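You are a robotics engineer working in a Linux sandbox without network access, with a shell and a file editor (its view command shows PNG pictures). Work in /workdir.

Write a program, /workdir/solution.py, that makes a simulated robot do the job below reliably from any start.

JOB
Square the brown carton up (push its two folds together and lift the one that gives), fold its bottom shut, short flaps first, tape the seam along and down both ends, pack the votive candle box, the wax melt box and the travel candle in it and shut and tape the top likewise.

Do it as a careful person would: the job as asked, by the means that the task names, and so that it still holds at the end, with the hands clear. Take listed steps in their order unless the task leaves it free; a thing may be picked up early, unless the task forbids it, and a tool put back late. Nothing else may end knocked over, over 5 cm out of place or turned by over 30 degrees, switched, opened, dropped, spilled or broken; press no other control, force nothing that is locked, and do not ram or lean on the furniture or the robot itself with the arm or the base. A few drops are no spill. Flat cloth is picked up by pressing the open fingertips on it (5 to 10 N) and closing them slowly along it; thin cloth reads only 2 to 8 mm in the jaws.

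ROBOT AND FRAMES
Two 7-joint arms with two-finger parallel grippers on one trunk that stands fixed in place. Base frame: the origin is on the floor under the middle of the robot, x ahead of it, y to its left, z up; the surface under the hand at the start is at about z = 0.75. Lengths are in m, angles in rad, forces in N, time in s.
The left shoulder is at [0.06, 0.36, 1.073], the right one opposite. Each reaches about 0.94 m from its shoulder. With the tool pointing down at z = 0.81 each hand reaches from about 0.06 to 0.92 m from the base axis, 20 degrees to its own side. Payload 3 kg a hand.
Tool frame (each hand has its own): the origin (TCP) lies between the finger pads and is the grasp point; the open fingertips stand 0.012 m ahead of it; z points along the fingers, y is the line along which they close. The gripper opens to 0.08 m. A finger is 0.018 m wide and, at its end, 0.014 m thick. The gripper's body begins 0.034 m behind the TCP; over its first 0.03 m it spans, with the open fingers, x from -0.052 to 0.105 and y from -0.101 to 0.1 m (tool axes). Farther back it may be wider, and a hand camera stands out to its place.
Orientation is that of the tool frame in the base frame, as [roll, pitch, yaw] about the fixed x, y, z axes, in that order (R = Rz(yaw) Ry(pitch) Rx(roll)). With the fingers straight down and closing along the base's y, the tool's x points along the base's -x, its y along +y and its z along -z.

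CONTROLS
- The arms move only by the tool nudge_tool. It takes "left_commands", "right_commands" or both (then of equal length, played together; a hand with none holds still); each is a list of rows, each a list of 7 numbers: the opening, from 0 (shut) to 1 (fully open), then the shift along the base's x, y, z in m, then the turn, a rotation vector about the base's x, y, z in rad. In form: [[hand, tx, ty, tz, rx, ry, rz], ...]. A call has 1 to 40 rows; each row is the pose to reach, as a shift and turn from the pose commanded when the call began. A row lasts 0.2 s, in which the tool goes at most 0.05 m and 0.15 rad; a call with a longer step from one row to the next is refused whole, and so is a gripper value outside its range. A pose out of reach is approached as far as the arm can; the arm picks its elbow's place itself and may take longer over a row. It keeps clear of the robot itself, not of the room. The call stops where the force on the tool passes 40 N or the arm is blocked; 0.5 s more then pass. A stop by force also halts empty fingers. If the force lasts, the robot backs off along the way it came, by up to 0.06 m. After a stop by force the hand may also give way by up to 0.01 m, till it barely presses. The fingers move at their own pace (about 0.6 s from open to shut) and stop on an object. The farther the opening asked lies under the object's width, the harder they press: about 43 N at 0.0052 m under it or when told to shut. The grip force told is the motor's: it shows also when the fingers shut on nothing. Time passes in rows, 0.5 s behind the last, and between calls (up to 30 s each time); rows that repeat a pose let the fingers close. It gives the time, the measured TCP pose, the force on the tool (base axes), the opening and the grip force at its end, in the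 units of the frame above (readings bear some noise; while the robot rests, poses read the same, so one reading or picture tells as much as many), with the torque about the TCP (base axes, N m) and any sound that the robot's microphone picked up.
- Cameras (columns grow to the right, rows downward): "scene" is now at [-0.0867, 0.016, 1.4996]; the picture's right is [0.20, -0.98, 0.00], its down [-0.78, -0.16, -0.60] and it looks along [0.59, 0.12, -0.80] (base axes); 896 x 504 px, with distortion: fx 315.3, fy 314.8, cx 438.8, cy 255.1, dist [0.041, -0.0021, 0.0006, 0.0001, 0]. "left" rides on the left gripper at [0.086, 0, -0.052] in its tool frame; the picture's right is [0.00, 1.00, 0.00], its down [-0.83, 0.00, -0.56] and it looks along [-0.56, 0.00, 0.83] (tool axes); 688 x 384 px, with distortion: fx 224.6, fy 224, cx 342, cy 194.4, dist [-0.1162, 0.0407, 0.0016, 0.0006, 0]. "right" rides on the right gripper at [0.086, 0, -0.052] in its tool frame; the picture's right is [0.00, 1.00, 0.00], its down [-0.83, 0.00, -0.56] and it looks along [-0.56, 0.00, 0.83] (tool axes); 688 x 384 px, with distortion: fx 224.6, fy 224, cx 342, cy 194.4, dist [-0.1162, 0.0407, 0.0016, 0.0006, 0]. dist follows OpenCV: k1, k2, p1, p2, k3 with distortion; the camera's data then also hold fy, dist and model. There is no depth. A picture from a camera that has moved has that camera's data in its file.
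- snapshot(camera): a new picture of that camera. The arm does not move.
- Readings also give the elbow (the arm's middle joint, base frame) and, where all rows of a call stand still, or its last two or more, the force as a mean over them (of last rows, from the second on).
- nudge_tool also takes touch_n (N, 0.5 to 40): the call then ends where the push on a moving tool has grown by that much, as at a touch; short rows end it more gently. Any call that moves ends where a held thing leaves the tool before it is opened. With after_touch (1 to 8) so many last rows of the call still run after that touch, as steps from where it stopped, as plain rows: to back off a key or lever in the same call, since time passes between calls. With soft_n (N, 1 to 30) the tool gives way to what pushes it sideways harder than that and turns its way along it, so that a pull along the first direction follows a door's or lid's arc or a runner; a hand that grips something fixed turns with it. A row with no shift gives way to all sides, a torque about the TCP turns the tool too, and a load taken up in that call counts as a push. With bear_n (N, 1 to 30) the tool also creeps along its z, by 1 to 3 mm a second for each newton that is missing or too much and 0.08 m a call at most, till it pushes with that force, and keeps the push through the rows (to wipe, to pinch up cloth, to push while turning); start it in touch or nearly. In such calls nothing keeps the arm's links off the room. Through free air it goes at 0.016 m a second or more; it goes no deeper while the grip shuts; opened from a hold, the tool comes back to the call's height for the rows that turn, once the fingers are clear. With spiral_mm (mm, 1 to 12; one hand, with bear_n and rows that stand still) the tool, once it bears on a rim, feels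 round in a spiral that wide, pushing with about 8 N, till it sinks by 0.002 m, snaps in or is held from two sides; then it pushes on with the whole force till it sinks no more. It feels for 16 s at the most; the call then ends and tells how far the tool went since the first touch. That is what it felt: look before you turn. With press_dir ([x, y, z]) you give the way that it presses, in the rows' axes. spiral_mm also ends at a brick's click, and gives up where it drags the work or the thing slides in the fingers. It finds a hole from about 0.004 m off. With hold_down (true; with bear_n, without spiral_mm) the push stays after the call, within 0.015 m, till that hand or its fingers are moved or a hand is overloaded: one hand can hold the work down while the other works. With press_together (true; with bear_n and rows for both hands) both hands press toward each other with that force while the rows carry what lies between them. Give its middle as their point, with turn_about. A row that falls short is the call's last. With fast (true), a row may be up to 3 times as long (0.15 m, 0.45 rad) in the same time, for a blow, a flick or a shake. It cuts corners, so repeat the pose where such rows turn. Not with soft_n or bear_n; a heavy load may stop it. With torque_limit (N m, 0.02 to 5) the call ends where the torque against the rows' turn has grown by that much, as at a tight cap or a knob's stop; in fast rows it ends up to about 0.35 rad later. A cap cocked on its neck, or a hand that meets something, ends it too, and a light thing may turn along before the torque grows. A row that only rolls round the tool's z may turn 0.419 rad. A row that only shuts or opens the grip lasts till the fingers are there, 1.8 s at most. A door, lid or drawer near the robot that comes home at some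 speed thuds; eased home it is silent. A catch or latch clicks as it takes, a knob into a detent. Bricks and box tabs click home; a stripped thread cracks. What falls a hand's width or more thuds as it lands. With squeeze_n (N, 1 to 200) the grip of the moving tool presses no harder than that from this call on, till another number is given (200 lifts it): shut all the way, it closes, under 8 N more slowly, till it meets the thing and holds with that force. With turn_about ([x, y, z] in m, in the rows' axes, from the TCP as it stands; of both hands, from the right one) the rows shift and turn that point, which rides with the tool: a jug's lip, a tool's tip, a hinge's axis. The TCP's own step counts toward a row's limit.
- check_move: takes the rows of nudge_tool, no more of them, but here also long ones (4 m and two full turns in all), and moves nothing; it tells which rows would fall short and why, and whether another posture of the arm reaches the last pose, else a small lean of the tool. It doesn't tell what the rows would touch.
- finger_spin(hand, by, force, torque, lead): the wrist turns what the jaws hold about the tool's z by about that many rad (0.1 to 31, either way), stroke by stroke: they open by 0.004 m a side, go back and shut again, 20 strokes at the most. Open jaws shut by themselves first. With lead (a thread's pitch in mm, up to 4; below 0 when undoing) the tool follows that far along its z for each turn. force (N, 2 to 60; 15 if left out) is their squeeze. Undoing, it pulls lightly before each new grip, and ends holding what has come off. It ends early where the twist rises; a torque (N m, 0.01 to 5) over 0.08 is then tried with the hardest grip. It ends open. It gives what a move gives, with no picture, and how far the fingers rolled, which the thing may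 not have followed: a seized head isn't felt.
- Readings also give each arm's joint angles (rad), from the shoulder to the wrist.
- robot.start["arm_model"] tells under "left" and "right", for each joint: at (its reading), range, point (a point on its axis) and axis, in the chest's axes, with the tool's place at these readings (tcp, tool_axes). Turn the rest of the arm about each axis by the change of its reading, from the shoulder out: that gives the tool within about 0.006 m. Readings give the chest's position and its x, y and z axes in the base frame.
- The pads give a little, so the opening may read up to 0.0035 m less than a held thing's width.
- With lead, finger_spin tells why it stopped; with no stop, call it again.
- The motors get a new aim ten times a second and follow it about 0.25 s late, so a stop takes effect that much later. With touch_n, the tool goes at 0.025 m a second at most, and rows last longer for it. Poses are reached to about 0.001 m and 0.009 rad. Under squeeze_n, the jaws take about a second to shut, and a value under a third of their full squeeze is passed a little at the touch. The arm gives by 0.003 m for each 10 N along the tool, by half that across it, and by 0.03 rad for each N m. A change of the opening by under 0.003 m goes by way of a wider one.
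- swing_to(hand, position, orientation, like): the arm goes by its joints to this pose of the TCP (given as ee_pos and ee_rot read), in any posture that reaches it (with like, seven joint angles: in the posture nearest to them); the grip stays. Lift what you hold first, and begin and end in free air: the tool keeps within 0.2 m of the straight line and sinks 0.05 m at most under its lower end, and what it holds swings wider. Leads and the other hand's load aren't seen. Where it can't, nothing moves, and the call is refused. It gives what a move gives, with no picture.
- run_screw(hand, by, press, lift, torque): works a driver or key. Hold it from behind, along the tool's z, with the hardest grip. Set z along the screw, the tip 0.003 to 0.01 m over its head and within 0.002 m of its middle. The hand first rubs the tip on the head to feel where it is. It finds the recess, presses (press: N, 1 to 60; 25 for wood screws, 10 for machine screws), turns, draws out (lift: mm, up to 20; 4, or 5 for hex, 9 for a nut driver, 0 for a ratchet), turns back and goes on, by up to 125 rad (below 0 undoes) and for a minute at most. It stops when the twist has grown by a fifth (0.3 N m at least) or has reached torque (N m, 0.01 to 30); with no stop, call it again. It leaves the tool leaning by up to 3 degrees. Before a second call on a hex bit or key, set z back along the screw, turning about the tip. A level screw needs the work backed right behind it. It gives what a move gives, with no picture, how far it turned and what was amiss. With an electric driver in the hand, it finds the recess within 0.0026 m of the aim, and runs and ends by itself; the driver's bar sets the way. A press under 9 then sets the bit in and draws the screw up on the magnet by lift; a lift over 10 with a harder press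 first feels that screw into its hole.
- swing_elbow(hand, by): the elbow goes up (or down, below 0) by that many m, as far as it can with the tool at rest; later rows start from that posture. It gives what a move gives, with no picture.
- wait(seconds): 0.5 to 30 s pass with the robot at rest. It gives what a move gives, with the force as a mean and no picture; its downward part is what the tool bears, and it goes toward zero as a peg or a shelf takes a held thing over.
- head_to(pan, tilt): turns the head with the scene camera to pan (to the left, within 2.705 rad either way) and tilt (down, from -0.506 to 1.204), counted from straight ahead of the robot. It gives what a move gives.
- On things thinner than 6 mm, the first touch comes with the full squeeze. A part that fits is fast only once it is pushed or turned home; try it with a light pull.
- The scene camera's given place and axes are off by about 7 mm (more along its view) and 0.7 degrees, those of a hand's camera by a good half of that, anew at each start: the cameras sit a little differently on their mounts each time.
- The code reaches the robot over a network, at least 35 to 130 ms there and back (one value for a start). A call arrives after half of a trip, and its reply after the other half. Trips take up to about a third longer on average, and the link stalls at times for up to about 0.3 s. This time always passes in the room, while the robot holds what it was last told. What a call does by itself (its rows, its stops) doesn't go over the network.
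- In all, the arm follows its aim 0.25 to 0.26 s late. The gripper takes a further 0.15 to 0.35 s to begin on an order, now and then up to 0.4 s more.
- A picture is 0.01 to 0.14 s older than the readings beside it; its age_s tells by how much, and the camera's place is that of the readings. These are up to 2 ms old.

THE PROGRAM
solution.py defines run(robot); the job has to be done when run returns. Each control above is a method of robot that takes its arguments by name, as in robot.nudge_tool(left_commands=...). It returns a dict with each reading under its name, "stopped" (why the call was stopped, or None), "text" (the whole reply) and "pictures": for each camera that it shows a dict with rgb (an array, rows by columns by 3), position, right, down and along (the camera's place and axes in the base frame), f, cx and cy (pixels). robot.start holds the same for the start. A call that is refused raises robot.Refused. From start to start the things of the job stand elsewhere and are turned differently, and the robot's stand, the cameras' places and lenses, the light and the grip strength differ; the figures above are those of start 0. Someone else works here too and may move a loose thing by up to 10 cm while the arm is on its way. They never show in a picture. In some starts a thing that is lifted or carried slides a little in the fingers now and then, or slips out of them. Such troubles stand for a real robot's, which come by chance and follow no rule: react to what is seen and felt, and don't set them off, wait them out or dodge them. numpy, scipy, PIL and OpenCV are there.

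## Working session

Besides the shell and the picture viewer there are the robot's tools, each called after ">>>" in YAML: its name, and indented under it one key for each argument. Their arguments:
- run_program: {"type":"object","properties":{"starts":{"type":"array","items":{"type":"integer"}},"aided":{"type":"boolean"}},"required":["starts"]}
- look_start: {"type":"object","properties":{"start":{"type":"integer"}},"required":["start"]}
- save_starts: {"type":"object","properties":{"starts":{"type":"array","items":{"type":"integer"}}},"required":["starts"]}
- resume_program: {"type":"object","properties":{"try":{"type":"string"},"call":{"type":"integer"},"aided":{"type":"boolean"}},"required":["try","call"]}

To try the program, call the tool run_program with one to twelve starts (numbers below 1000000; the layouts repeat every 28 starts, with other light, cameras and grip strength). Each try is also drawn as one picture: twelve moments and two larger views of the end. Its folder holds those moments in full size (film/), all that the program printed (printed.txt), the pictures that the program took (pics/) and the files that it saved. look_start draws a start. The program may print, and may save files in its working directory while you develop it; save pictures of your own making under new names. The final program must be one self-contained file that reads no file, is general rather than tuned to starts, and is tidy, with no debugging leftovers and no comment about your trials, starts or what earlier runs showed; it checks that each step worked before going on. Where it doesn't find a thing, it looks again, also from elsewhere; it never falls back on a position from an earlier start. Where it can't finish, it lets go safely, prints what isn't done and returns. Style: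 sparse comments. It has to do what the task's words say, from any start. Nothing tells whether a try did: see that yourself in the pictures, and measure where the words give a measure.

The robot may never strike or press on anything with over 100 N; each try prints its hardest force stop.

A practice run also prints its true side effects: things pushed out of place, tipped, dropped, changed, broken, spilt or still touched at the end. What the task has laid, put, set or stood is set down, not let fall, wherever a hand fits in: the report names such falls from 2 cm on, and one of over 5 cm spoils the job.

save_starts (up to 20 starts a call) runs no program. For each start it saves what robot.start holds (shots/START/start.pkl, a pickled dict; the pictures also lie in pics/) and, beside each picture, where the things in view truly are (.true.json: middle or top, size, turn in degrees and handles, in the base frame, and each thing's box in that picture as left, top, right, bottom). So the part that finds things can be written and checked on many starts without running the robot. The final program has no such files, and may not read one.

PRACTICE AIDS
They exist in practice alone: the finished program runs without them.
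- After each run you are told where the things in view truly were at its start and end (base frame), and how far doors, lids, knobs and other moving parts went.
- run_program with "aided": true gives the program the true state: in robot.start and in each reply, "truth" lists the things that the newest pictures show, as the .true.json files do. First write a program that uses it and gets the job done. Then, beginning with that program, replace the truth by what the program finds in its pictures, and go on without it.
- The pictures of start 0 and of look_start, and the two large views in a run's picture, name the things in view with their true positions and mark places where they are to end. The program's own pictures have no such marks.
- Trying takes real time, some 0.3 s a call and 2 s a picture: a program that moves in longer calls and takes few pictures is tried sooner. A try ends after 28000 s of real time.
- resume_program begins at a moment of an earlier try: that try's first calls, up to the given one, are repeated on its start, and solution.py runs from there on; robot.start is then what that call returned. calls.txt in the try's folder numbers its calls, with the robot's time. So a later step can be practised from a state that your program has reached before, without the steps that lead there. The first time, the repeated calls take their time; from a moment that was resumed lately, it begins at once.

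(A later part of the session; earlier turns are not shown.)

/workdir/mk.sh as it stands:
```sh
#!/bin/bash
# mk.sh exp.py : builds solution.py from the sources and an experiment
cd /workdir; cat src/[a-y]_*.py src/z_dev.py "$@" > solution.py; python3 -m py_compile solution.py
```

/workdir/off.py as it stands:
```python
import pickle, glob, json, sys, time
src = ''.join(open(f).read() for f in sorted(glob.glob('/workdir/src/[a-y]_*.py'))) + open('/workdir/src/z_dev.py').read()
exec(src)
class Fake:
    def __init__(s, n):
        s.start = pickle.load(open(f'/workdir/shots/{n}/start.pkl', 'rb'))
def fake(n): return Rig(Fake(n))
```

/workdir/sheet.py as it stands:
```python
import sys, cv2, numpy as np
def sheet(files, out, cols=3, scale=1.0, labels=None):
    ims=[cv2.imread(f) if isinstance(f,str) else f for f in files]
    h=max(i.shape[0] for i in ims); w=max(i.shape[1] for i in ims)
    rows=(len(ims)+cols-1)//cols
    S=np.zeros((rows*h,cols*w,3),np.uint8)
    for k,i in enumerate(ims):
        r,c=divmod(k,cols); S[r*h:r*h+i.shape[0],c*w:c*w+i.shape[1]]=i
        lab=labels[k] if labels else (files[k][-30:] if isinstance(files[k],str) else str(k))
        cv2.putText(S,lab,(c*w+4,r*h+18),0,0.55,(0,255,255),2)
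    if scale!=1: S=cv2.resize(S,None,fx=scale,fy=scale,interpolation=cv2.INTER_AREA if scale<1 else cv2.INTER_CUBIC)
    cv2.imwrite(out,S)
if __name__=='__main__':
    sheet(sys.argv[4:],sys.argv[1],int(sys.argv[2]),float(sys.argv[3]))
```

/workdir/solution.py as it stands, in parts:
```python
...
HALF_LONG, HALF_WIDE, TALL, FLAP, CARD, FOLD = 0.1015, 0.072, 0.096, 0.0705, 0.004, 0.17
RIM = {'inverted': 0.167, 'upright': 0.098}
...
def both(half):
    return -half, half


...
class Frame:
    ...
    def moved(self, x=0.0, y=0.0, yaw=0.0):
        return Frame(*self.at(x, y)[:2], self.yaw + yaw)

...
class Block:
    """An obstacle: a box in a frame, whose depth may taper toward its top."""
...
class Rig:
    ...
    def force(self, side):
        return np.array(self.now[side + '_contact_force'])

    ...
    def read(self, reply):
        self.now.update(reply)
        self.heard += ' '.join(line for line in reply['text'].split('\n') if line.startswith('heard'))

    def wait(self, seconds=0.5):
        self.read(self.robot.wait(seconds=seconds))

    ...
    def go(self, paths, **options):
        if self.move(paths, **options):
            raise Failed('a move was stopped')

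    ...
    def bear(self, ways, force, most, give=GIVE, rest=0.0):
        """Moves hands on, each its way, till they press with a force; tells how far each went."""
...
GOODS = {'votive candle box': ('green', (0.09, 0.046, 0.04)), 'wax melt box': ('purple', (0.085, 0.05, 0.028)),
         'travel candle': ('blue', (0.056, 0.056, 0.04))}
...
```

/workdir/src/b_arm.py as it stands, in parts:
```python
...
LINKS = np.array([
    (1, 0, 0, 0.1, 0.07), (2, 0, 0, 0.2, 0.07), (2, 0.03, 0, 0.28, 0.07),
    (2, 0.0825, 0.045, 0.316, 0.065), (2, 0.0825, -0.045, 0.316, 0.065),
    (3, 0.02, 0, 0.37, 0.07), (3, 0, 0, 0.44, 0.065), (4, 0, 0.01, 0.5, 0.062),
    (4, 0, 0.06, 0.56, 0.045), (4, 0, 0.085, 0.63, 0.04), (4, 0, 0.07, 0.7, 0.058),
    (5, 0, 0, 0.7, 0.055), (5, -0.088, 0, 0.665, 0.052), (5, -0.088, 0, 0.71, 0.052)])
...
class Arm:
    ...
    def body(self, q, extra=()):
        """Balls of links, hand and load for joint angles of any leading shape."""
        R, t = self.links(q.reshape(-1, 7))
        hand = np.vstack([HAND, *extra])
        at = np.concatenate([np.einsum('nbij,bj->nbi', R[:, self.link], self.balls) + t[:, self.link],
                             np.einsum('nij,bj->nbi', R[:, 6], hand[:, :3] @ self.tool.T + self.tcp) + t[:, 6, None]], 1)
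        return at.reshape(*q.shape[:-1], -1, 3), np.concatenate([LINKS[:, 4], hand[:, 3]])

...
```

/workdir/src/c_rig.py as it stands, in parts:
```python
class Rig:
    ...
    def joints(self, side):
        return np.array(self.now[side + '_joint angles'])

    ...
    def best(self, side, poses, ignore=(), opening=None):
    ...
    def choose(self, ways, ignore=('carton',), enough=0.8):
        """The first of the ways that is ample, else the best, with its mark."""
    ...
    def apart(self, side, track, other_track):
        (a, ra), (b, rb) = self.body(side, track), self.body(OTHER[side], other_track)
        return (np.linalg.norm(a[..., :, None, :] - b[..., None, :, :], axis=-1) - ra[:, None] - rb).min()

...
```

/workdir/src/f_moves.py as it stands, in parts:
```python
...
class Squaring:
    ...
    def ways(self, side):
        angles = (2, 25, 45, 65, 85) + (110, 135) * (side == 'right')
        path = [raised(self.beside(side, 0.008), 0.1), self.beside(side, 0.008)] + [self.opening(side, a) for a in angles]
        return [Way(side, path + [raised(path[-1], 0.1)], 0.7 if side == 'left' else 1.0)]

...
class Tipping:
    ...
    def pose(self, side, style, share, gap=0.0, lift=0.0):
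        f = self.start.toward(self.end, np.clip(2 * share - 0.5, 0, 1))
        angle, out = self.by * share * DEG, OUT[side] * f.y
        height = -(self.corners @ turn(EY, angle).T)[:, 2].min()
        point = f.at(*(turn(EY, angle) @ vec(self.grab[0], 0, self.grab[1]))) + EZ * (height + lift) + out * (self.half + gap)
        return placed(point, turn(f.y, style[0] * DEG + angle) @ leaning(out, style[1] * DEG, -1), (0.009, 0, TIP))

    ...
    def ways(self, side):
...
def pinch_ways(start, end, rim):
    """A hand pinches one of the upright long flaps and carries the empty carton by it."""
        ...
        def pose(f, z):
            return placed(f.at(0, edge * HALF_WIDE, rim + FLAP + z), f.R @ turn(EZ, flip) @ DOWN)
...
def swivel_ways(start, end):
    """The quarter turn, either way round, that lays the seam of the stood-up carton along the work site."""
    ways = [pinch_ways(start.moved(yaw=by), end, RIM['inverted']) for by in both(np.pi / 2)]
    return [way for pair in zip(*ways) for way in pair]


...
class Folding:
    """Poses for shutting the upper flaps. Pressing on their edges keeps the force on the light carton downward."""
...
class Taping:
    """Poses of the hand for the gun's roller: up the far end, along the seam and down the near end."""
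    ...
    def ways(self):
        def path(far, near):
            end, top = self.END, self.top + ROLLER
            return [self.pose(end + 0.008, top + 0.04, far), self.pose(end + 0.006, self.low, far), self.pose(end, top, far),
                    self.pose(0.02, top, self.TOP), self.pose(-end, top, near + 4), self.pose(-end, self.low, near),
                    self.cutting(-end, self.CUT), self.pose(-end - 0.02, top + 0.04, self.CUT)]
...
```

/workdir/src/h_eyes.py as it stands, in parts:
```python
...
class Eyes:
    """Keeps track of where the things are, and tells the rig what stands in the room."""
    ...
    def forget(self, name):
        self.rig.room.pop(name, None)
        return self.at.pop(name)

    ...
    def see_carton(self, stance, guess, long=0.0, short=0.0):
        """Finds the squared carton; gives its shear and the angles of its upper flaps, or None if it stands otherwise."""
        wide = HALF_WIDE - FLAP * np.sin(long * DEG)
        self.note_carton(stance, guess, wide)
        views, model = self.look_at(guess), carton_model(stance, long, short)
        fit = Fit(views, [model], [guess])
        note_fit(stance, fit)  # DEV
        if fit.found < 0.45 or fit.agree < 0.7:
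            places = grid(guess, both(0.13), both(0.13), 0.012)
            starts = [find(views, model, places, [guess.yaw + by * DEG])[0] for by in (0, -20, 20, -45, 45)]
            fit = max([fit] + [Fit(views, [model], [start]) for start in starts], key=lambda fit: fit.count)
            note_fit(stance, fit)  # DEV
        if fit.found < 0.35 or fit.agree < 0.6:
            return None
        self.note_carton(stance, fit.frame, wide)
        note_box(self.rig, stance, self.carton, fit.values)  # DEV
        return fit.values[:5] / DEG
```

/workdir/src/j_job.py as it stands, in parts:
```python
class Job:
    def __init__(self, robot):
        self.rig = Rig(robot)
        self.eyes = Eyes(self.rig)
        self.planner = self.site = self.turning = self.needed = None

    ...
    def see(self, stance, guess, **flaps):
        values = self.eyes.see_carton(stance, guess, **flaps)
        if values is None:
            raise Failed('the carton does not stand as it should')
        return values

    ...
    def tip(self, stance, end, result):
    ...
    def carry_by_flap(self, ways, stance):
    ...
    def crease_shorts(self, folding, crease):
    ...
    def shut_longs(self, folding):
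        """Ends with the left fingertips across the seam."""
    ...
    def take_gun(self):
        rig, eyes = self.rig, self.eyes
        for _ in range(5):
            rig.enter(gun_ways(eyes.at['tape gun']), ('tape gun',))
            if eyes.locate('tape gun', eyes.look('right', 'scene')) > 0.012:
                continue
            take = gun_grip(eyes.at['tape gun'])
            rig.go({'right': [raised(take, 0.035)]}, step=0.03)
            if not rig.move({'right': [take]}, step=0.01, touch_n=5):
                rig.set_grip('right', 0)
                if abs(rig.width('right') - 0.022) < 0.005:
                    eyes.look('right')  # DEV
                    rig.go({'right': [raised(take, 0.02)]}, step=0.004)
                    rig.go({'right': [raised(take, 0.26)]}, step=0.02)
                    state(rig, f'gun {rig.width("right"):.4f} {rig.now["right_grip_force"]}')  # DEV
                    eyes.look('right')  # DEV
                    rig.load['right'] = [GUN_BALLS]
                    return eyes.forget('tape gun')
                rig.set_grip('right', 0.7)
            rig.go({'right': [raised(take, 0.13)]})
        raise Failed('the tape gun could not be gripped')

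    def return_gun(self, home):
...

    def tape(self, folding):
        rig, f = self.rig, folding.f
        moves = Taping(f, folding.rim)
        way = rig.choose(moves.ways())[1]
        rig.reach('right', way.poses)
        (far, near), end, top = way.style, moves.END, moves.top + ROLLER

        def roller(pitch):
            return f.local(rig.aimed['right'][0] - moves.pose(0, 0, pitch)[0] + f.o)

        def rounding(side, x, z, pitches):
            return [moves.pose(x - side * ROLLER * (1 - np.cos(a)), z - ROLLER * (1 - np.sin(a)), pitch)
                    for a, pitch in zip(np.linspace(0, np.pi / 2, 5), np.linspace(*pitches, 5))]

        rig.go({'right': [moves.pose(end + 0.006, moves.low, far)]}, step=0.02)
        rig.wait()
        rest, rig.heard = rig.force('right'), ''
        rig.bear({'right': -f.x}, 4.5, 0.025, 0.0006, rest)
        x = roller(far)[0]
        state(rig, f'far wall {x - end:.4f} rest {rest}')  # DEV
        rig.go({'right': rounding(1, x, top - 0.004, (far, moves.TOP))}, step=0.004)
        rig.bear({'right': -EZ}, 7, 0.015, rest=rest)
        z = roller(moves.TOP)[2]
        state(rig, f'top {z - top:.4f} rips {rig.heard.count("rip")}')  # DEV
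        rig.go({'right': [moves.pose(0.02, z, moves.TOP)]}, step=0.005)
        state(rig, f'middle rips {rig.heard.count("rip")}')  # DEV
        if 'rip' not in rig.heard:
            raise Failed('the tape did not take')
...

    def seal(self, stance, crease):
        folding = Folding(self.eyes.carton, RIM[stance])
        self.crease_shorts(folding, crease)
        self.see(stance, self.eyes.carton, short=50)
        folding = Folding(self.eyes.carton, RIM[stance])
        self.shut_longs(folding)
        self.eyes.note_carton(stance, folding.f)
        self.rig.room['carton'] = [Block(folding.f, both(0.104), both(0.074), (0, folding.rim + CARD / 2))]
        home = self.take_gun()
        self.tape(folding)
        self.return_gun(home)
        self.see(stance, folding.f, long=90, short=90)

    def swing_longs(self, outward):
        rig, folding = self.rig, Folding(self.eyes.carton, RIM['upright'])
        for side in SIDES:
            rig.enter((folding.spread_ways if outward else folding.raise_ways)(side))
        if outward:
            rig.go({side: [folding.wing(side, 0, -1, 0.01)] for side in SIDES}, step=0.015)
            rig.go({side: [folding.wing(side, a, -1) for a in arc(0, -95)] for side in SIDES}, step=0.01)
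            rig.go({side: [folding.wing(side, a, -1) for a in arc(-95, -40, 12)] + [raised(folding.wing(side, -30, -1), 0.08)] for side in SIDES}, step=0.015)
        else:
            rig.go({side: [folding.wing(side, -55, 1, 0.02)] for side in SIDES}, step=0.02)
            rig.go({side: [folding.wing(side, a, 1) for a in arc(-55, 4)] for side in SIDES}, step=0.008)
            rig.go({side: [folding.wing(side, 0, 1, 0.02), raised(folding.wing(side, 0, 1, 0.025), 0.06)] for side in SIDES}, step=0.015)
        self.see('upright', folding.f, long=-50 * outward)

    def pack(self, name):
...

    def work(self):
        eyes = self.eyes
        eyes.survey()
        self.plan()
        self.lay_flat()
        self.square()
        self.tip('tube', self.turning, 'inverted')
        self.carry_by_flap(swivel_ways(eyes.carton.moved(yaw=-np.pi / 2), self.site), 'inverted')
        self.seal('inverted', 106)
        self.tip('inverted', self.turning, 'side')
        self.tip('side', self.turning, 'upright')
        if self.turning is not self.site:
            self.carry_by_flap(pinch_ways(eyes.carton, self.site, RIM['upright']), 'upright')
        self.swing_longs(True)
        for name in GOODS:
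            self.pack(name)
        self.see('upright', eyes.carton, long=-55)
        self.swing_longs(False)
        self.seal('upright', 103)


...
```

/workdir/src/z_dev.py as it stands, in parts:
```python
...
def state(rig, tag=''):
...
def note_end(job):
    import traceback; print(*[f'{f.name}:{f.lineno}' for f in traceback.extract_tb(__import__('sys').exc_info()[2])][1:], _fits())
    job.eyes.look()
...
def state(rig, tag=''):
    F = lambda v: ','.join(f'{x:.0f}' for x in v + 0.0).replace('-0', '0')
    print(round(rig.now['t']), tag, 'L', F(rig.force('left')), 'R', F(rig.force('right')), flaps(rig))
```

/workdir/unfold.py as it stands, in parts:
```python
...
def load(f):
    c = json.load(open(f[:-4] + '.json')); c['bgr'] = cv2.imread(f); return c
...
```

View /workdir/v/a.png

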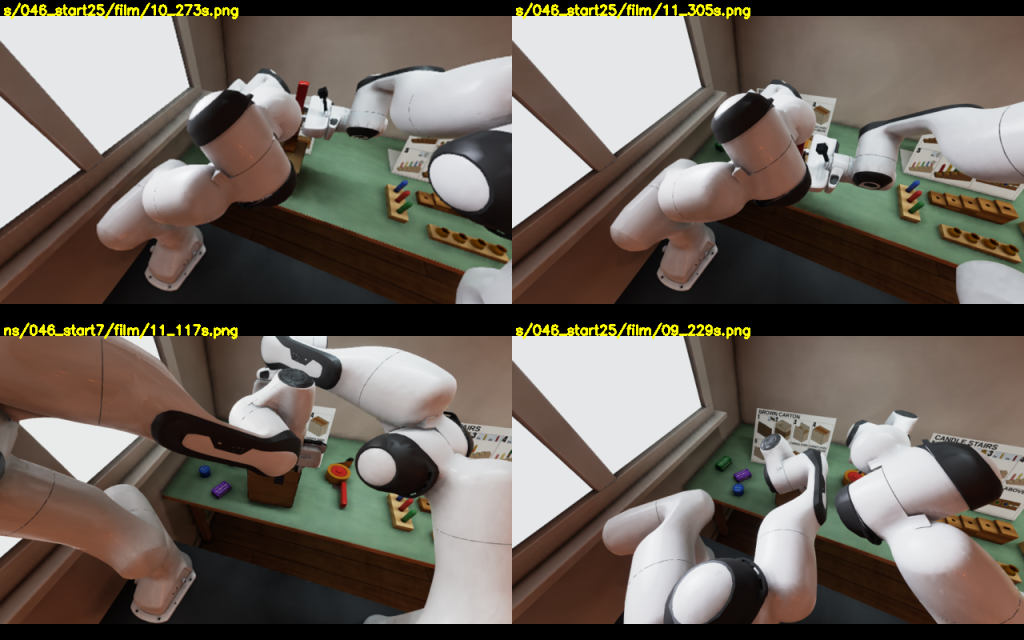

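```bash
cd /workdir && python3 - <<'E'
import re
s=open('src/j_job.py').read()
a=s.index("    def seal(self, stance, crease):"); b=s.index("    def swing_longs")
s=s[:a]+'''    def fold(self, stance):
        self.crease_shorts(Folding(self.eyes.carton, RIM[stance]), 106 if stance == 'inverted' else 103)
        self.see(stance, self.eyes.carton, short=50)

    def shut(self, stance):
        self.folding = folding = Folding(self.eyes.carton, RIM[stance])
        self.shut_longs(folding)
        self.rig.room['carton'] = [Block(folding.f, both(0.104), both(0.074), (0, folding.rim + CARD / 2))]

    def put_back(self, stance):
        self.return_gun(self.home)
        self.see(stance, self.folding.f, long=90, short=90)

'''+s[b:]
s=s.replace("                    return eyes.forget('tape gun')","                    self.home = eyes.forget('tape gun')\n                    return")
s=s.replace("    def tape(self, folding):\n        rig, f = self.rig, folding.f","    def tape(self):\n        rig, folding, f = self.rig, self.folding, self.folding.f")
a=s.index("    def work(self):")
s=s[:a]+'''    def steps(self):
        eyes = self.eyes
        return [
            ('survey', eyes.survey),
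            ('plan', self.plan),
            ('lay', self.lay_flat),
            ('square', self.square),
            ('stand', lambda: self.tip('tube', self.turning, 'inverted')),
            ('swivel', lambda: self.carry_by_flap(swivel_ways(eyes.carton.moved(yaw=-np.pi / 2), self.site), 'inverted')),
            ('fold1', lambda: self.fold('inverted')),
            ('shut1', lambda: self.shut('inverted')),
            ('gun1', self.take_gun),
            ('tape1', self.tape),
            ('back1', lambda: self.put_back('inverted')),
            ('tip1', lambda: self.tip('inverted', self.turning, 'side')),
            ('tip2', lambda: self.tip('side', self.turning, 'upright')),
            ('home', lambda: self.turning is self.site or self.carry_by_flap(pinch_ways(eyes.carton, self.site, RIM['upright']), 'upright')),
            ('spread', lambda: self.swing_longs(True)),
            *[(name.split()[0], lambda name=name: self.pack(name)) for name in GOODS],
            ('check', lambda: self.see('upright', eyes.carton, long=-55)),
            ('raise', lambda: self.swing_longs(False)),
            ('fold2', lambda: self.fold('upright')),
            ('shut2', lambda: self.shut('upright')),
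            ('gun2', self.take_gun),
            ('tape2', self.tape),
            ('back2', lambda: self.put_back('upright'))]

    def work(self, first='survey', last=None):
        steps = self.steps()
        for name, step in steps[[name for name, _ in steps].index(first):]:
            checkpoint(self, name)  # DEV
            step()
            if name == last:
                break


def run(robot):
    job = Job(robot)
    try:
        job.work()
    except Failed as trouble:
        print('Not done:', trouble)
        note_end(job)  # DEV
'''
s=s.replace("self.planner = self.site = self.turning = self.needed = None","self.planner = self.site = self.turning = self.needed = self.folding = self.home = None")
s=s.replace('''        rig.go({'right': [moves.pose(end + 0.006, moves.low, far)]}, step=0.02)
        rig.wait()
        rest, rig.heard = rig.force('right'), ''
''','''        rig.wait()
        rest, rig.heard = rig.force('right'), ''
        rig.go({'right': [moves.pose(end + 0.015, moves.low, far)]}, step=0.02)
        state(rig, f'behind {way.style}')  # DEV
''').replace("rig.bear({'right': -f.x}, 4.5, 0.025, 0.0006, rest)","rig.bear({'right': -f.x}, 4.5, 0.03, 0.0006, rest)")
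open('src/j_job.py','w').write(s)
s=open('src/f_moves.py').read()
s=s.replace("[self.pose(end + 0.008, top + 0.04, far), self.pose(end + 0.006, self.low, far)","[self.pose(end + 0.015, top + 0.04, far), self.pose(end + 0.015, self.low, far)")
open('src/f_moves.py','w').write(s)
s=open('src/h_eyes.py').read()
s=s.replace("if fit.found < 0.45 or fit.agree < 0.7:\n            places","if fit.found < 0.3 or fit.agree < 0.72:\n            places").replace("if fit.found < 0.35 or fit.agree < 0.6:","if fit.found < 0.25 or fit.agree < 0.6:")
open('src/h_eyes.py','w').write(s)
E
cat >> src/z_dev.py <<'E'
class Counted:
    def __init__(s, robot, n=0): s._r, s.n = robot, n
    def __getattr__(s, k):
        v = getattr(s._r, k)
        if k in ('start', 'Refused'): return v
        def call(**a):
            s.n += 1
            return v(**a)
        return call
def _freeze(o, memo):
    if type(o).__name__ in ('Job', 'Rig', 'Eyes', 'Planner', 'Arm', 'Frame', 'Block', 'Camera', 'Folding'):
        if id(o) not in memo:
            memo[id(o)] = r = {'__class': type(o).__name__}
            r.update({k: _freeze(v, memo) for k, v in vars(o).items() if k not in ('robot', 'models', 'views', 'pictures')})
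        return memo[id(o)]
    if isinstance(o, dict): return {k: _freeze(v, memo) for k, v in o.items() if k != 'pictures'}
    if isinstance(o, (list, tuple)): return (list if isinstance(o, list) else tuple)(_freeze(v, memo) for v in o)
    return o
def _thaw(o, memo):
    if isinstance(o, dict) and '__class' in o:
        if id(o) not in memo:
            memo[id(o)] = r = object.__new__(globals()[o['__class']])
            vars(r).update({k: _thaw(v, memo) for k, v in o.items() if k != '__class'})
        return memo[id(o)]
    if isinstance(o, dict): return {k: _thaw(v, memo) for k, v in o.items()}
    if isinstance(o, (list, tuple)): return type(o)(_thaw(v, memo) for v in o)
    return o
def checkpoint(job, name):
    n = getattr(job.rig.robot, 'n', -1)
    print(f'== {name} call {n} t {job.rig.now["t"]:.0f}')
    pickle.dump((n, _freeze(job, {})), open(f'ck_{name}.pkl', 'wb'))
def restore(data, robot):
    n, frozen = pickle.loads(data); job = _thaw(frozen, {})
    job.rig.robot = Counted(robot, n); fresh = Eyes(job.rig); job.eyes.models, job.eyes.views = fresh.models, []
    for k, v in vars(fresh).items(): vars(job.eyes).setdefault(k, v)
    return job
def guarded(job, work):
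    try: work()
    except Failed as trouble:
        print('Not done:', trouble); note_end(job)
        checkpoint(job, 'end')
def run(robot):
    job = Job(Counted(robot)); guarded(job, job.work)
E
cat > rs.sh <<'E'
#!/bin/bash
# rs.sh TRY STEP [LAST] [extra.py]: builds solution.py that goes on from a checkpoint
cd /workdir; python3 - "$@" <<'P'
import sys,base64,zlib,pickle
t,step=sys.argv[1:3]; last=sys.argv[3] if len(sys.argv)>3 and sys.argv[3]!='-' else None
d=open(f'runs/{t}/ck_{step}.pkl','rb').read()
print('call',pickle.loads(d)[0])
extra=open(sys.argv[4]).read() if len(sys.argv)>4 else f"def go(job): job.work({step!r}, {last!r})\n"
open('exp/resume.py','w').write(f"import base64, zlib\nCK = zlib.decompress(base64.b64decode({base64.b64encode(zlib.compress(d))!r}))\n{extra}\ndef run(robot):\n    job = restore(CK, robot); guarded(job, lambda: go(job))\n")
P
./mk.sh exp/resume.py
E
chmod +x rs.sh; ./mk.sh
```

```text
(no output)
```

>>> run_program:
  starts: [7,25,1]
  aided: true

```text
start 7: the program ran to its end; ended at 195 s after 88 calls; force stops 0; side effects: pa carton right bottom is still touched; pa carton front bottom is still touched; picture: runs/047_start7/film.png
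truly, at the start (base frame, m): brown carton middle [0.476, 0.155, 0.752], turned -85.0 degrees; votive candle box middle [0.67, 0.336, 0.77], turned 17.0 degrees; brown carton inside top [0.434, 0.151, 0.823], turned -85.0 degrees; wax melt box middle [0.447, 0.321, 0.764], turned 153.0 degrees; travel candle middle [0.531, 0.444, 0.77], turned 160.0 degrees; brown carton back wall middle [0.488, 0.015, 0.761], turned to 178.0 degrees (shut 90.0, open 0.0); brown carton back bottom flap middle [0.405, 0.008, 0.761], turned to 0.0 degrees (shut 90.0, open 0.0); brown carton back top flap middle [0.572, 0.022, 0.761], turned to 0.0 degrees (shut 90.0, open 0.0); brown carton left wall middle [0.474, 0.185, 0.758], turned to 2.0 degrees (shut 90.0, open 0.0); brown carton front bottom flap middle [0.393, 0.148, 0.752], turned to 0.0 degrees (shut 90.0, open 0.0); brown carton front top flap middle [0.56, 0.162, 0.752], turned to 0.0 degrees (shut 90.0, open 0.0); brown carton left bottom flap middle [0.394, 0.178, 0.758], turned to 0.0 degrees (shut 90.0, open 0.0); brown carton left top flap middle [0.553, 0.191, 0.758], turned to 0.0 degrees (shut 90.0, open 0.0); red tape gun middle [0.655, -0.218, 0.779], turned 0.0 degrees; carton leaflet middle [0.834, 0.085, 0.883], turned -90.0 degrees
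truly, at the end (base frame, m): brown carton middle [0.508, -0.032, 0.869], turned 1.0 degrees; votive candle box middle [0.67, 0.336, 0.77], turned 17.0 degrees; brown carton inside top [0.507, 0.04, 0.911], turned 1.0 degrees; wax melt box middle [0.447, 0.321, 0.764], turned 153.0 degrees; travel candle middle [0.531, 0.444, 0.77], turned 160.0 degrees; brown carton back bottom flap middle [0.513, 0.113, 0.953], turned to -1.4 degrees (shut 90.0, open 0.0); brown carton front bottom flap middle [0.508, -0.006, 0.942], turned to 45.5 degrees (shut 90.0, open 0.0); brown carton left bottom flap middle [0.444, 0.038, 0.914], turned to 88.5 degrees (shut 90.0, open 0.0); brown carton back wall middle [0.513, 0.112, 0.869], turned to 92.8 degrees (shut 90.0, open 0.0); brown carton right bottom flap middle [0.577, 0.043, 0.915], turned to 86.7 degrees (shut 90.0, open 0.0); brown carton left wall middle [0.409, 0.039, 0.869], turned to 87.2 degrees (shut 90.0, open 0.0); brown carton right wall middle [0.612, 0.042, 0.869], turned to 87.2 degrees (shut 90.0, open 0.0); brown carton back top flap middle [0.513, 0.111, 0.785], turned to 1.0 degrees (shut 90.0, open 0.0); brown carton left top flap middle [0.409, 0.039, 0.789], turned to -0.0 degrees (shut 90.0, open 0.0); brown carton front top flap middle [0.508, -0.031, 0.785], turned to 0.9 degrees (shut 90.0, open 0.0); brown carton right top flap middle [0.612, 0.041, 0.789], turned to -0.0 degrees (shut 90.0, open 0.0)
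truly, parts that move: brown carton back wall turns from 90 (shut) to 0 (open) degrees: 178 at the start, 45 to 178 on the way, 92.8 at the end; brown carton back bottom flap turns from 90 (shut) to 0 (open) degrees: 0 at the start, -1.4 to 0 on the way, -1.4 at the end; brown carton back top flap turns from 90 (shut) to 0 (open) degrees: 0 at the start, -0.4 to 1.6 on the way, 1 at the end; brown carton left wall turns from 90 (shut) to 0 (open) degrees: 2 at the start, 2 to 135 on the way, 87.2 at the end; brown carton front bottom flap turns from 90 (shut) to 0 (open) degrees: 0 at the start, -1.8 to 45.5 on the way, 45.5 at the end; brown carton front top flap turns from 90 (shut) to 0 (open) degrees: 0 at the start, 0 to 1.5 on the way, 0.9 at the end; brown carton left bottom flap turns from 90 (shut) to 0 (open) degrees: 0 at the start, 0 to 105.3 on the way, 88.5 at the end; brown carton left top flap turns from 90 (shut) to 0 (open) degrees: 0 at the start, 0 to 0 on the way, -0 at the end
== survey call 0 t 0
14 SEE tape (0.6188, -0.2362, -0.3) err -8,-1,-0.3 [wax  n45 a0.68 f0.58 m0.89; trav n36 a0.69 f0.69 m0.93; all n1902 a0.93 f0.89]
14 SEE voti (0.6690, 0.3356, 15.9) err -1,-0,-1.1 []
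14 SEE wax  (0.4458, 0.3199, 152.9) err -1,-1,-0.1 []
14 SEE trav (0.5296, 0.4432, 2.3) err -1,-1,-0.0 []
14 SEE flat (0.4815, 0.0840, 4.7) err -1,-1,0.1 v [] sq2
table (0.3506, 0.5987, 0.5) leaflets [(0.7362, 0.0821, -0.5), (0.7509, -0.6888, 0.5)] clutter [(0.41, -0.91, 0.69, -0.56), (0.46, -0.54, 0.65, -0.43)]
mounts [ 1  6 -8  0  8  5] [-1  0 -3  2 -3 -1] [ 0 -3  2 -6  1 -1]
== plan call 5 t 14
site (0.4950, 0.0400, 3.0) turning (0.4950, 0.0400, 3.0)
== lay call 5 t 14
flat (0.4815, 0.0840, 4.7) to (0.4815, 0.0840, 4.7)
43 SEE flat (0.4818, 0.0843, 4.8) err -1,-1,0.2 v [flat n551 a0.93 f0.85] sq2
== square call 10 t 43
55 pushed -0.1701 0.1999 L -3,19,2 R 1,-19,4 sq2
57 opened 25 L -2,12,-1 R 1,-11,2 sq25
60 opened 60 L 0,3,0 R 1,-4,1 sq57
62 opened 85 L -2,12,9 R 0,-10,10 sq79
71 creased L 0,0,-1 R 0,-3,11 sq135
81 SEE tube (0.4835, 0.0791, 4.8) err -0,-1,-0.3 v 4 -6 5 -1 -1 [tube n281 a0.83 f0.57] sq86
== stand call 29 t 81
98 clasped -0.0041 [(-32, 52), (-44, 52)] L -2,8,4 R 2,-9,0 sq90
103 carried L -1,9,-1 R 0,-9,-2 sq89
105 set down L -1,10,0 R -1,-9,2 sq90
122 SEE inverted (0.4939, 0.0387, 92.5) err -1,-2,-0.3 v 0 -1 -1 -1 1 [inve n252 a0.82 f0.54] sq90
== swivel call 47 t 122
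140 pinched right 0.0031 L -1,0,0 R -1,0,0 sq89
147 moved L -1,-1,-1 R 0,-1,0 sq84
154 SEE inverted (0.5009, 0.0376, 2.8) err -1,-1,-0.3 v 6 1 1 0 2 [inve n220 a0.86 f0.45] sq83
== fold1 call 63 t 154
161 on short L 0,1,4 R 0,0,0 sq83
165 short L -1,0,3 R 0,0,0 Br104 sq87
170 on short L 0,1,4 R 0,0,0 Br52 sq87
174 short L 2,0,3 R 1,0,0 Bl105 Br62 sq87
180 SEE inverted (0.4983, 0.0388, 2.0) err -3,-1,-0.0 v 3 -1 1 50 50 [inve n232 a0.91 f0.44] Bl53 Br52 sq87
== shut1 call 78 t 180
188 held L -1,-1,6 R 0,-1,-1 Bl92 Br92 sq87
  AUDIT 189 apart -0.003
193 right 45 L 1,1,5 R 3,0,7 Bf45 Bl92 Br92 sq87
  AUDIT 193 apart -0.006
  TEXT 194 ['left hand out of reach, approached as far as the arm can: row 2 (row 2: the arm would meet the other arm; short by 0.013 m and 0.0 rad)']
  STOP 194.1 None [('left', array([ 0.    , -0.0006, -0.013 ]))]
Not done: a move was stopped
work:1811 <lambda>:1790 shut:1740 shut_longs:1630 go:323 
== end call 88 t 194

start 25: the program ran to its end; ended at 201 s after 86 calls; force stops 0; side effects: pa carton right bottom is still touched; pa carton front bottom is still touched; picture: runs/047_start25/film.png
truly, at the start (base frame, m): votive candle box middle [0.578, 0.528, 0.77], turned 170.0 degrees; brown carton inside top [0.501, 0.193, 0.823], turned -93.0 degrees; wax melt box middle [0.537, 0.388, 0.764], turned -36.0 degrees; travel candle middle [0.432, 0.36, 0.77], turned -82.0 degrees; brown carton back bottom flap middle [0.452, 0.055, 0.761], turned to 0.0 degrees (shut 90.0, open 0.0); brown carton back wall middle [0.536, 0.051, 0.761], turned to 178.0 degrees (shut 90.0, open 0.0); brown carton back top flap middle [0.619, 0.046, 0.761], turned to 0.0 degrees (shut 90.0, open 0.0); brown carton front bottom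 flap middle [0.46, 0.195, 0.752], turned to 0.0 degrees (shut 90.0, open 0.0); brown carton left bottom flap middle [0.465, 0.225, 0.758], turned to 0.0 degrees (shut 90.0, open 0.0); brown carton left wall middle [0.545, 0.22, 0.758], turned to 2.0 degrees (shut 90.0, open 0.0); brown carton front top flap middle [0.627, 0.186, 0.752], turned to 0.0 degrees (shut 90.0, open 0.0); brown carton left top flap middle [0.625, 0.216, 0.758], turned to 0.0 degrees (shut 90.0, open 0.0); carton leaflet middle [0.79, 0.2, 0.883], turned -83.0 degrees; red tape gun middle [0.678, -0.185, 0.779], turned -4.0 degrees
truly, at the end (base frame, m): brown carton middle [0.506, -0.033, 0.869], turned 0.0 degrees; votive candle box middle [0.578, 0.528, 0.77], turned 170.0 degrees; brown carton inside top [0.505, 0.039, 0.911], turned 0.0 degrees; wax melt box middle [0.537, 0.388, 0.764], turned -36.0 degrees; travel candle middle [0.432, 0.36, 0.77], turned -82.0 degrees; brown carton back bottom flap middle [0.512, 0.111, 0.953], turned to -1.4 degrees (shut 90.0, open 0.0); brown carton front bottom flap middle [0.506, -0.007, 0.942], turned to 45.9 degrees (shut 90.0, open 0.0); brown carton left bottom flap middle [0.443, 0.037, 0.914], turned to 88.5 degrees (shut 90.0, open 0.0); brown carton back wall middle [0.512, 0.111, 0.869], turned to 92.8 degrees (shut 90.0, open 0.0); brown carton left wall middle [0.407, 0.039, 0.869], turned to 87.2 degrees (shut 90.0, open 0.0); brown carton right wall middle [0.611, 0.039, 0.869], turned to 87.2 degrees (shut 90.0, open 0.0); brown carton back top flap middle [0.512, 0.11, 0.785], turned to 1.2 degrees (shut 90.0, open 0.0); brown carton left top flap middle [0.407, 0.039, 0.789], turned to -0.0 degrees (shut 90.0, open 0.0);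 brown carton front top flap middle [0.506, -0.033, 0.785], turned to 0.7 degrees (shut 90.0, open 0.0); brown carton right top flap middle [0.611, 0.039, 0.789], turned to -0.0 degrees (shut 90.0, open 0.0); red tape gun middle [0.678, -0.185, 0.779], turned -4.0 degrees
truly, parts that move: brown carton back bottom flap turns from 90 (shut) to 0 (open) degrees: 0 at the start, -1.4 to 0 on the way, -1.4 at the end; brown carton back wall turns from 90 (shut) to 0 (open) degrees: 178 at the start, 45 to 178 on the way, 92.8 at the end; brown carton back top flap turns from 90 (shut) to 0 (open) degrees: 0 at the start, -0.4 to 1.5 on the way, 1.2 at the end; brown carton front bottom flap turns from 90 (shut) to 0 (open) degrees: 0 at the start, -1.8 to 45.9 on the way, 45.9 at the end; brown carton left bottom flap turns from 90 (shut) to 0 (open) degrees: 0 at the start, 0 to 106.8 on the way, 88.5 at the end; brown carton left wall turns from 90 (shut) to 0 (open) degrees: 2 at the start, 2 to 135 on the way, 87.2 at the end; brown carton front top flap turns from 90 (shut) to 0 (open) degrees: 0 at the start, 0 to 1.2 on the way, 0.7 at the end; brown carton left top flap turns from 90 (shut) to 0 (open) degrees: 0 at the start, 0 to 0 on the way, -0 at the end
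== survey call 0 t 0
14 SEE tape (0.6406, -0.1996, -3.7) err -9,1,0.3 [wax  n25 a0.52 f0.45 m0.87; trav n35 a0.59 f0.57 m0.92; all n1981 a0.93 f0.93]
14 SEE voti (0.5757, 0.5283, -9.5) err -2,0,0.5 []
14 SEE wax  (0.5353, 0.3873, 144.6) err -2,-1,0.6 []
14 SEE trav (0.4310, 0.3605, 5.8) err -1,0,0.0 []
14 SEE flat (0.5383, 0.1205, -3.1) err -1,0,0.1 v [] sq2
table (0.3432, 0.6536, 0.5) leaflets [(0.7445, -0.6329, -1.5), (0.6994, 0.1931, 7.5)] clutter [(0.41, -0.86, 0.69, -0.5), (0.46, -0.49, 0.65, -0.38)]
mounts [ 2  4 -7 -1  8 -3] [-1  3  1 -3  2 -1] [ 2  1  6 -9  3  2]
== plan call 5 t 14
site (0.4950, 0.0400, 3.0) turning (0.4950, 0.0400, 3.0)
== lay call 5 t 14
flat (0.5383, 0.1205, -3.1) to (0.5383, 0.1205, -3.1)
44 SEE flat (0.5383, 0.1205, -3.2) err -1,0,-0.0 v [flat n599 a0.94 f0.94] sq2
== square call 10 t 44
56 pushed -0.1702 0.1994 L 0,19,2 R -2,-18,3 sq2
59 opened 25 L 0,10,-2 R 0,-9,1 sq24
62 opened 60 L 0,4,1 R 0,-4,0 sq57
64 opened 85 L -1,12,9 R -2,-9,6 sq80
73 creased L 0,1,0 R 0,-2,10 sq135
84 SEE tube (0.5369, 0.1151, -3.3) err -1,-0,0.1 v 4 -9 0 -1 -2 [tube n238 a0.82 f0.51] sq86
== stand call 29 t 84
100 clasped -0.0033 [(-32, 52), (-32, 52)] L 0,9,-2 R 0,-8,0 sq90
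105 carried L -1,10,0 R 0,-10,-1 sq90
107 set down L 0,9,5 R 1,-10,5 sq90
124 SEE inverted (0.4939, 0.0384, 93.1) err -1,-2,0.0 v 1 -2 -3 -4 2 [inve n261 a0.89 f0.56] sq90
== swivel call 46 t 124
140 pinched right 0.0029 L 1,0,0 R 0,0,0 sq88
148 moved L 0,-1,0 R 1,0,0 sq84
156 SEE inverted (0.4976, 0.0399, 2.9) err -1,0,0.1 v 7 1 1 -2 0 [inve n237 a0.90 f0.50] sq84
== fold1 call 61 t 156
163 on short L 0,1,6 R 0,0,1 sq84
168 short L -1,0,2 R 0,1,-1 Br104 sq87
173 on short L -1,0,7 R 0,0,-1 Br52 sq87
178 short L 1,-1,3 R 0,0,1 Bl107 Br63 sq87
184 SEE inverted (0.4971, 0.0388, 2.0) err -2,-0,0.3 v 3 -2 0 50 50 [inve n229 a0.89 f0.42] Bl54 Br52 sq87
== shut1 call 76 t 184
194 held L 1,-1,5 R 0,0,0 Bl92 Br91 sq87
  AUDIT 195 apart -0.003
199 right 45 L 1,-1,6 R 1,0,7 Bf46 Bl93 Br92 sq87
  AUDIT 199 apart -0.007
  TEXT 200 ['left hand out of reach, approached as far as the arm can: row 1 (row 1: the arm would meet the other arm; short by 0.004 m and 0.0 rad)']
  STOP 200.1 None [('left', array([-0.0004,  0.0003, -0.0141]))]
Not done: a move was stopped
work:1811 <lambda>:1790 shut:1740 shut_longs:1630 go:323 
== end call 86 t 200

start 1: the program ran to its end; ended at 271 s after 141 calls; force stops 0; side effects: pa carton back bottom is still touched; pa carton front bottom is still touched; pa gun is still touched; picture: runs/047_start1/film.png
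truly, at the start (base frame, m): brown carton middle [0.488, 0.174, 0.752], turned -107.0 degrees; votive candle box middle [0.606, 0.507, 0.77], turned -119.0 degrees; brown carton inside top [0.448, 0.187, 0.823], turned -107.0 degrees; wax melt box middle [0.657, 0.397, 0.764], turned 9.0 degrees; travel candle middle [0.49, 0.347, 0.77], turned -142.0 degrees; brown carton back wall middle [0.446, 0.04, 0.761], turned to 178.0 degrees (shut 90.0, open 0.0); brown carton back bottom flap middle [0.366, 0.065, 0.761], turned to 0.0 degrees (shut 90.0, open 0.0); brown carton back top flap middle [0.526, 0.016, 0.761], turned to 0.0 degrees (shut 90.0, open 0.0); brown carton front bottom flap middle [0.408, 0.199, 0.752], turned to 0.0 degrees (shut 90.0, open 0.0); brown carton left bottom flap middle [0.42, 0.227, 0.758], turned to 0.0 degrees (shut 90.0, open 0.0); brown carton left wall middle [0.497, 0.203, 0.758], turned to 2.0 degrees (shut 90.0, open 0.0); brown carton front top flap middle [0.568, 0.149, 0.752], turned to 0.0 degrees (shut 90.0, open 0.0); brown carton left top flap middle [0.573, 0.179, 0.758], turned to 0.0 degrees (shut 90.0, open 0.0); red tape gun middle [0.541, -0.163, 0.779], turned -7.0 degrees
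truly, at the end (base frame, m): brown carton middle [0.524, -0.027, 0.869], turned 1.0 degrees; votive candle box middle [0.606, 0.507, 0.77], turned -119.0 degrees; brown carton inside top [0.523, 0.044, 0.911], turned 1.0 degrees; wax melt box middle [0.657, 0.397, 0.764], turned 9.0 degrees; travel candle middle [0.49, 0.347, 0.77], turned -142.0 degrees; brown carton left bottom flap middle [0.46, 0.042, 0.913], turned to 90.0 degrees (shut 90.0, open 0.0); red tape gun middle [0.539, -0.17, 1.441], turned -8.0 degrees; brown carton left wall middle [0.424, 0.044, 0.869], turned to 87.2 degrees (shut 90.0, open 0.0); brown carton front bottom flap middle [0.523, 0.008, 0.917], turned to 90.3 degrees (shut 90.0, open 0.0); brown carton back bottom flap middle [0.529, 0.081, 0.917], turned to 90.3 degrees (shut 90.0, open 0.0); brown carton back wall middle [0.529, 0.116, 0.869], turned to 92.8 degrees (shut 90.0, open 0.0); brown carton right bottom flap middle [0.592, 0.047, 0.913], turned to 90.0 degrees (shut 90.0, open 0.0); brown carton left top flap middle [0.424, 0.044, 0.789], turned to 0.0 degrees (shut 90.0, open 0.0); brown carton front top flap middle [0.524, -0.028, 0.785], turned to -0.6 degrees (shut 90.0, open 0.0); brown carton back top flap middle [0.529, 0.115, 0.785], turned to 2.6 degrees (shut 90.0, open 0.0); carton leaflet middle [0.865, 0.124, 0.883], turned -87.0 degrees
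truly, parts that move: brown carton back wall turns from 90 (shut) to 0 (open) degrees: 178 at the start, 45 to 178 on the way, 92.8 at the end; brown carton back bottom flap turns from 90 (shut) to 0 (open) degrees: 0 at the start, -1.5 to 90.3 on the way, 90.3 at the end; brown carton back top flap turns from 90 (shut) to 0 (open) degrees: 0 at the start, -0.7 to 2.7 on the way, 2.6 at the end; brown carton front bottom flap turns from 90 (shut) to 0 (open) degrees: 0 at the start, -1.7 to 90.4 on the way, 90.3 at the end; brown carton left bottom flap turns from 90 (shut) to 0 (open) degrees: 0 at the start, 0 to 107.4 on the way, 90 at the end; brown carton left wall turns from 90 (shut) to 0 (open) degrees: 2 at the start, 2 to 135 on the way, 87.2 at the end; brown carton front top flap turns from 90 (shut) to 0 (open) degrees: 0 at the start, -0.6 to 1.2 on the way, -0.6 at the end; brown carton left top flap turns from 90 (shut) to 0 (open) degrees: 0 at the start, 0 to 0 on the way, 0 at the end
l 42 t 107
122 clasped -0.0024 [(-32, 52), (-44, 52)] L 1,8,1 R 1,-6,0 sq88
128 carried L 0,5,0 R 0,-4,-1 sq88
130 set down L -2,7,4 R 2,-6,4 sq89
146 SEE inverted (0.5072, 0.0380, 93.9) err -2,-1,0.3 v 2 -1 -2 -2 1 [inve n273 a0.87 f0.59] sq89
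== swivel call 58 t 146
162 pinched right 0.0030 L -1,0,0 R 0,0,-1 sq88
169 moved L 0,0,0 R 0,-1,-1 sq84
177 SEE inverted (0.5119, 0.0393, 3.2) err -2,1,0.1 v 6 0 1 -1 2 [inve n267 a0.85 f0.55] sq84
== fold1 call 73 t 177
184 on short L 0,0,4 R 0,0,0 sq84
189 short L -1,-1,2 R -1,0,0 Br104 sq87
194 on short L -1,0,5 R 0,1,-1 Br53 sq87
198 short L 2,-1,3 R -1,0,0 Bl107 Br63 sq87
203 SEE inverted (0.5147, 0.0431, 1.5) err -1,2,0.4 v 3 -3 1 50 50 [inve n288 a0.78 f0.54] Bl54 Br53 sq87
== shut1 call 88 t 203
212 held L -1,0,5 R 1,0,0 Bl90 Br90 sq87
  AUDIT 213 apart -0.003
217 right 45 L -1,-1,5 R 1,0,7 Bf45 Bl91 Br91 sq87
  AUDIT 217 apart -0.006
  AUDIT 220 apart -0.009
223 right 90 L 1,0,0 R -1,0,20 B= sq87
228 right shut L 1,0,0 R 2,0,7 B= sq87
243 left shut L -2,-3,7 R 2,2,7 B= sq87
247 seam held L -4,-1,16 R 0,0,-1 B= sq87
== gun1 call 106 t 247
250 SEE tape (0.5013, -0.1805, 352.4) err -9,2,0.4 [tape n189 a0.94 f0.91]
  AUDIT 253 right limit 0.26 agility 0.29 ['tape gun -0.002']
  AUDIT 255 right limit 0.31 agility 0.29 ['tape gun -0.002']
  AUDIT 257 right limit 0.32 agility 0.29 ['tape gun -0.024']
262 gun 0.0220 36.6 L -4,-1,16 R -1,0,-4 B= Tk3 sq87
== tape1 call 116 t 262
  swing refused it found no way there; nothing moved
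  swing refused it found no way there; nothing moved
  swing refused it found no way there; nothing moved
  swing refused it found no way there; nothing moved
  swing refused it found no way there; nothing moved
  swing refused it found no way there; nothing moved
  swing refused it found no way there; nothing moved
  swing refused it found no way there; nothing moved
  swing refused it found no way there; nothing moved
  swing refused it found no way there; nothing moved
  swing refused it found no way there; nothing moved
  swing refused it found no way there; nothing moved
  swing refused it found no way there; nothing moved
  swing refused it found no way there; nothing moved
  swing refused it found no way there; nothing moved
  swing refused it found no way there; nothing moved
  swing refused it found no way there; nothing moved
  swing refused it found no way there; nothing moved
Not done: there is no clear way for the right arm
work:1811 tape:1684 reach:429 
== end call 141 t 269
```

```bash
cd /workdir && ls runs/047_start7 | head -30; cat >> off.py <<'E'
def ck(t, step): return restore(open(f'/workdir/runs/{t}/ck_{step}.pkl', 'rb').read(), type('R', (), {'start': pickle.load(open('/workdir/shots/0/start.pkl', 'rb'))})())
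def closest(rig, ql, qr, n=4):
    (a, ra), (b, rb) = rig.body('left', ql), rig.body('right', qr)
    D = np.linalg.norm(a[:, None] - b, axis=-1) - ra[:, None] - rb
    name = lambda i: f'link{i}' if i < len(LINKS) else f'hand{i - len(LINKS)}'
    return [(name(i), name(j), round(D[i, j], 3)) for i, j in zip(*np.unravel_index(np.argsort(D.ravel())[:n], D.shape))]
E
cat > t6.py <<'E'
from off import *
for t in ('047_start7','047_start25'):
    job=ck(t,'end'); rig=job.rig
    print(rig.joints('left'),rig.joints('right'),closest(rig,rig.joints('left'),rig.joints('right')))
job=ck('047_start1','tape1'); rig=job.rig
print(rig.joints('left'),rig.joints('right'),closest(rig,rig.joints('left'),rig.joints('right')))
way=rig.choose(Taping(job.folding.f,job.folding.rim).ways())[1]
m,tr=rig.best('right',way.poses); print(way.style,m[:8]); print(tr[:8,0]); print(rig.arm['right'].limits.T)
for t in tr[:5]: print(rig.apart('right',t,rig.joints('left')[None]),closest(rig,rig.joints('left'),t[0],2))
E
OMP_NUM_THREADS=1 python3 t6.py; python3 sheet.py v/a.png 3 0.7 runs/047_start7/pics/*_scene.png runs/047_start7/film/11*.png
```

```text
calls.txt
ck_end.pkl
ck_fold1.pkl
ck_lay.pkl
ck_plan.pkl
ck_shut1.pkl
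ck_square.pkl
ck_stand.pkl
ck_survey.pkl
ck_swivel.pkl
film
film.png
pics
printed.txt
solution.py
[ 0.304  0.126  0.269  2.314 -0.054  0.709 -0.923] [-1.477 -0.511  1.939  2.08   1.274  1.002 -1.859] [('link12', 'link10', -0.005), ('hand14', 'hand22', 0.007), ('hand14', 'hand23', 0.01), ('hand14', 'hand26', 0.01)]
[ 0.949  0.127 -0.374  2.321  0.066  0.703 -1.011] [-1.463 -0.517  1.927  2.084  1.278  1.002 -1.852] [('link12', 'link10', -0.005), ('hand14', 'hand22', 0.007), ('hand14', 'hand23', 0.01), ('hand14', 'hand26', 0.01)]
[-0.829 -1.276  1.552  2.531  1.868  1.077 -1.136] [-1.74   0.318  2.169  2.351 -0.318  0.997  0.759] [('link10', 'link10', 0.12), ('link10', 'hand16', 0.123), ('hand15', 'hand12', 0.132), ('hand14', 'hand12', 0.132)]
(98, 38) [-0.2458 -0.2548 -0.2558 -0.228  -0.2628 -0.2244 -0.2447 -0.2511]
[[-0.4514  0.8702  1.1478  1.5858  1.078   0.8046  1.2446]
 [-0.4066  0.8074  1.0601  1.5784  1.1667  0.8599  1.2175]
 [-0.3908  0.7888  1.0312  1.5763  1.193   0.8772  1.2104]
 [ 0.1905  0.5344  0.1884  1.5621  1.6561  1.2412  1.1623]
 [-0.3537  0.7502  0.9659  1.5725  1.2476  0.9147  1.197 ]
 [ 0.2813  0.5282  0.0702  1.5632  1.7017  1.2806  1.1659]
 [-0.0198  0.5724  0.4683  1.5614  1.5393  1.1416  1.16  ]
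 [-0.0719  0.588   0.54    1.5618  1.5059  1.1139  1.1612]]
[[-2.8623 -1.7279 -2.8623  0.1047 -2.8623 -0.576  -3.6477]
 [ 2.8623  1.7279  2.8623  3.0369  2.8623  3.1241  2.0769]]
-0.0588437464390983 [('hand12', 'hand41', 0.131), ('hand12', 'hand43', 0.136)]
-0.05884374308475093 [('hand12', 'hand41', 0.131), ('hand12', 'hand43', 0.136)]
-0.05884374254466286 [('hand12', 'hand41', 0.131), ('hand12', 'hand43', 0.136)]
-0.05884374743698603 [('hand12', 'hand41', 0.131), ('hand12', 'hand43', 0.136)]
-0.058843742385677245 [('hand12', 'hand41', 0.131), ('hand12', 'hand43', 0.136)]
```

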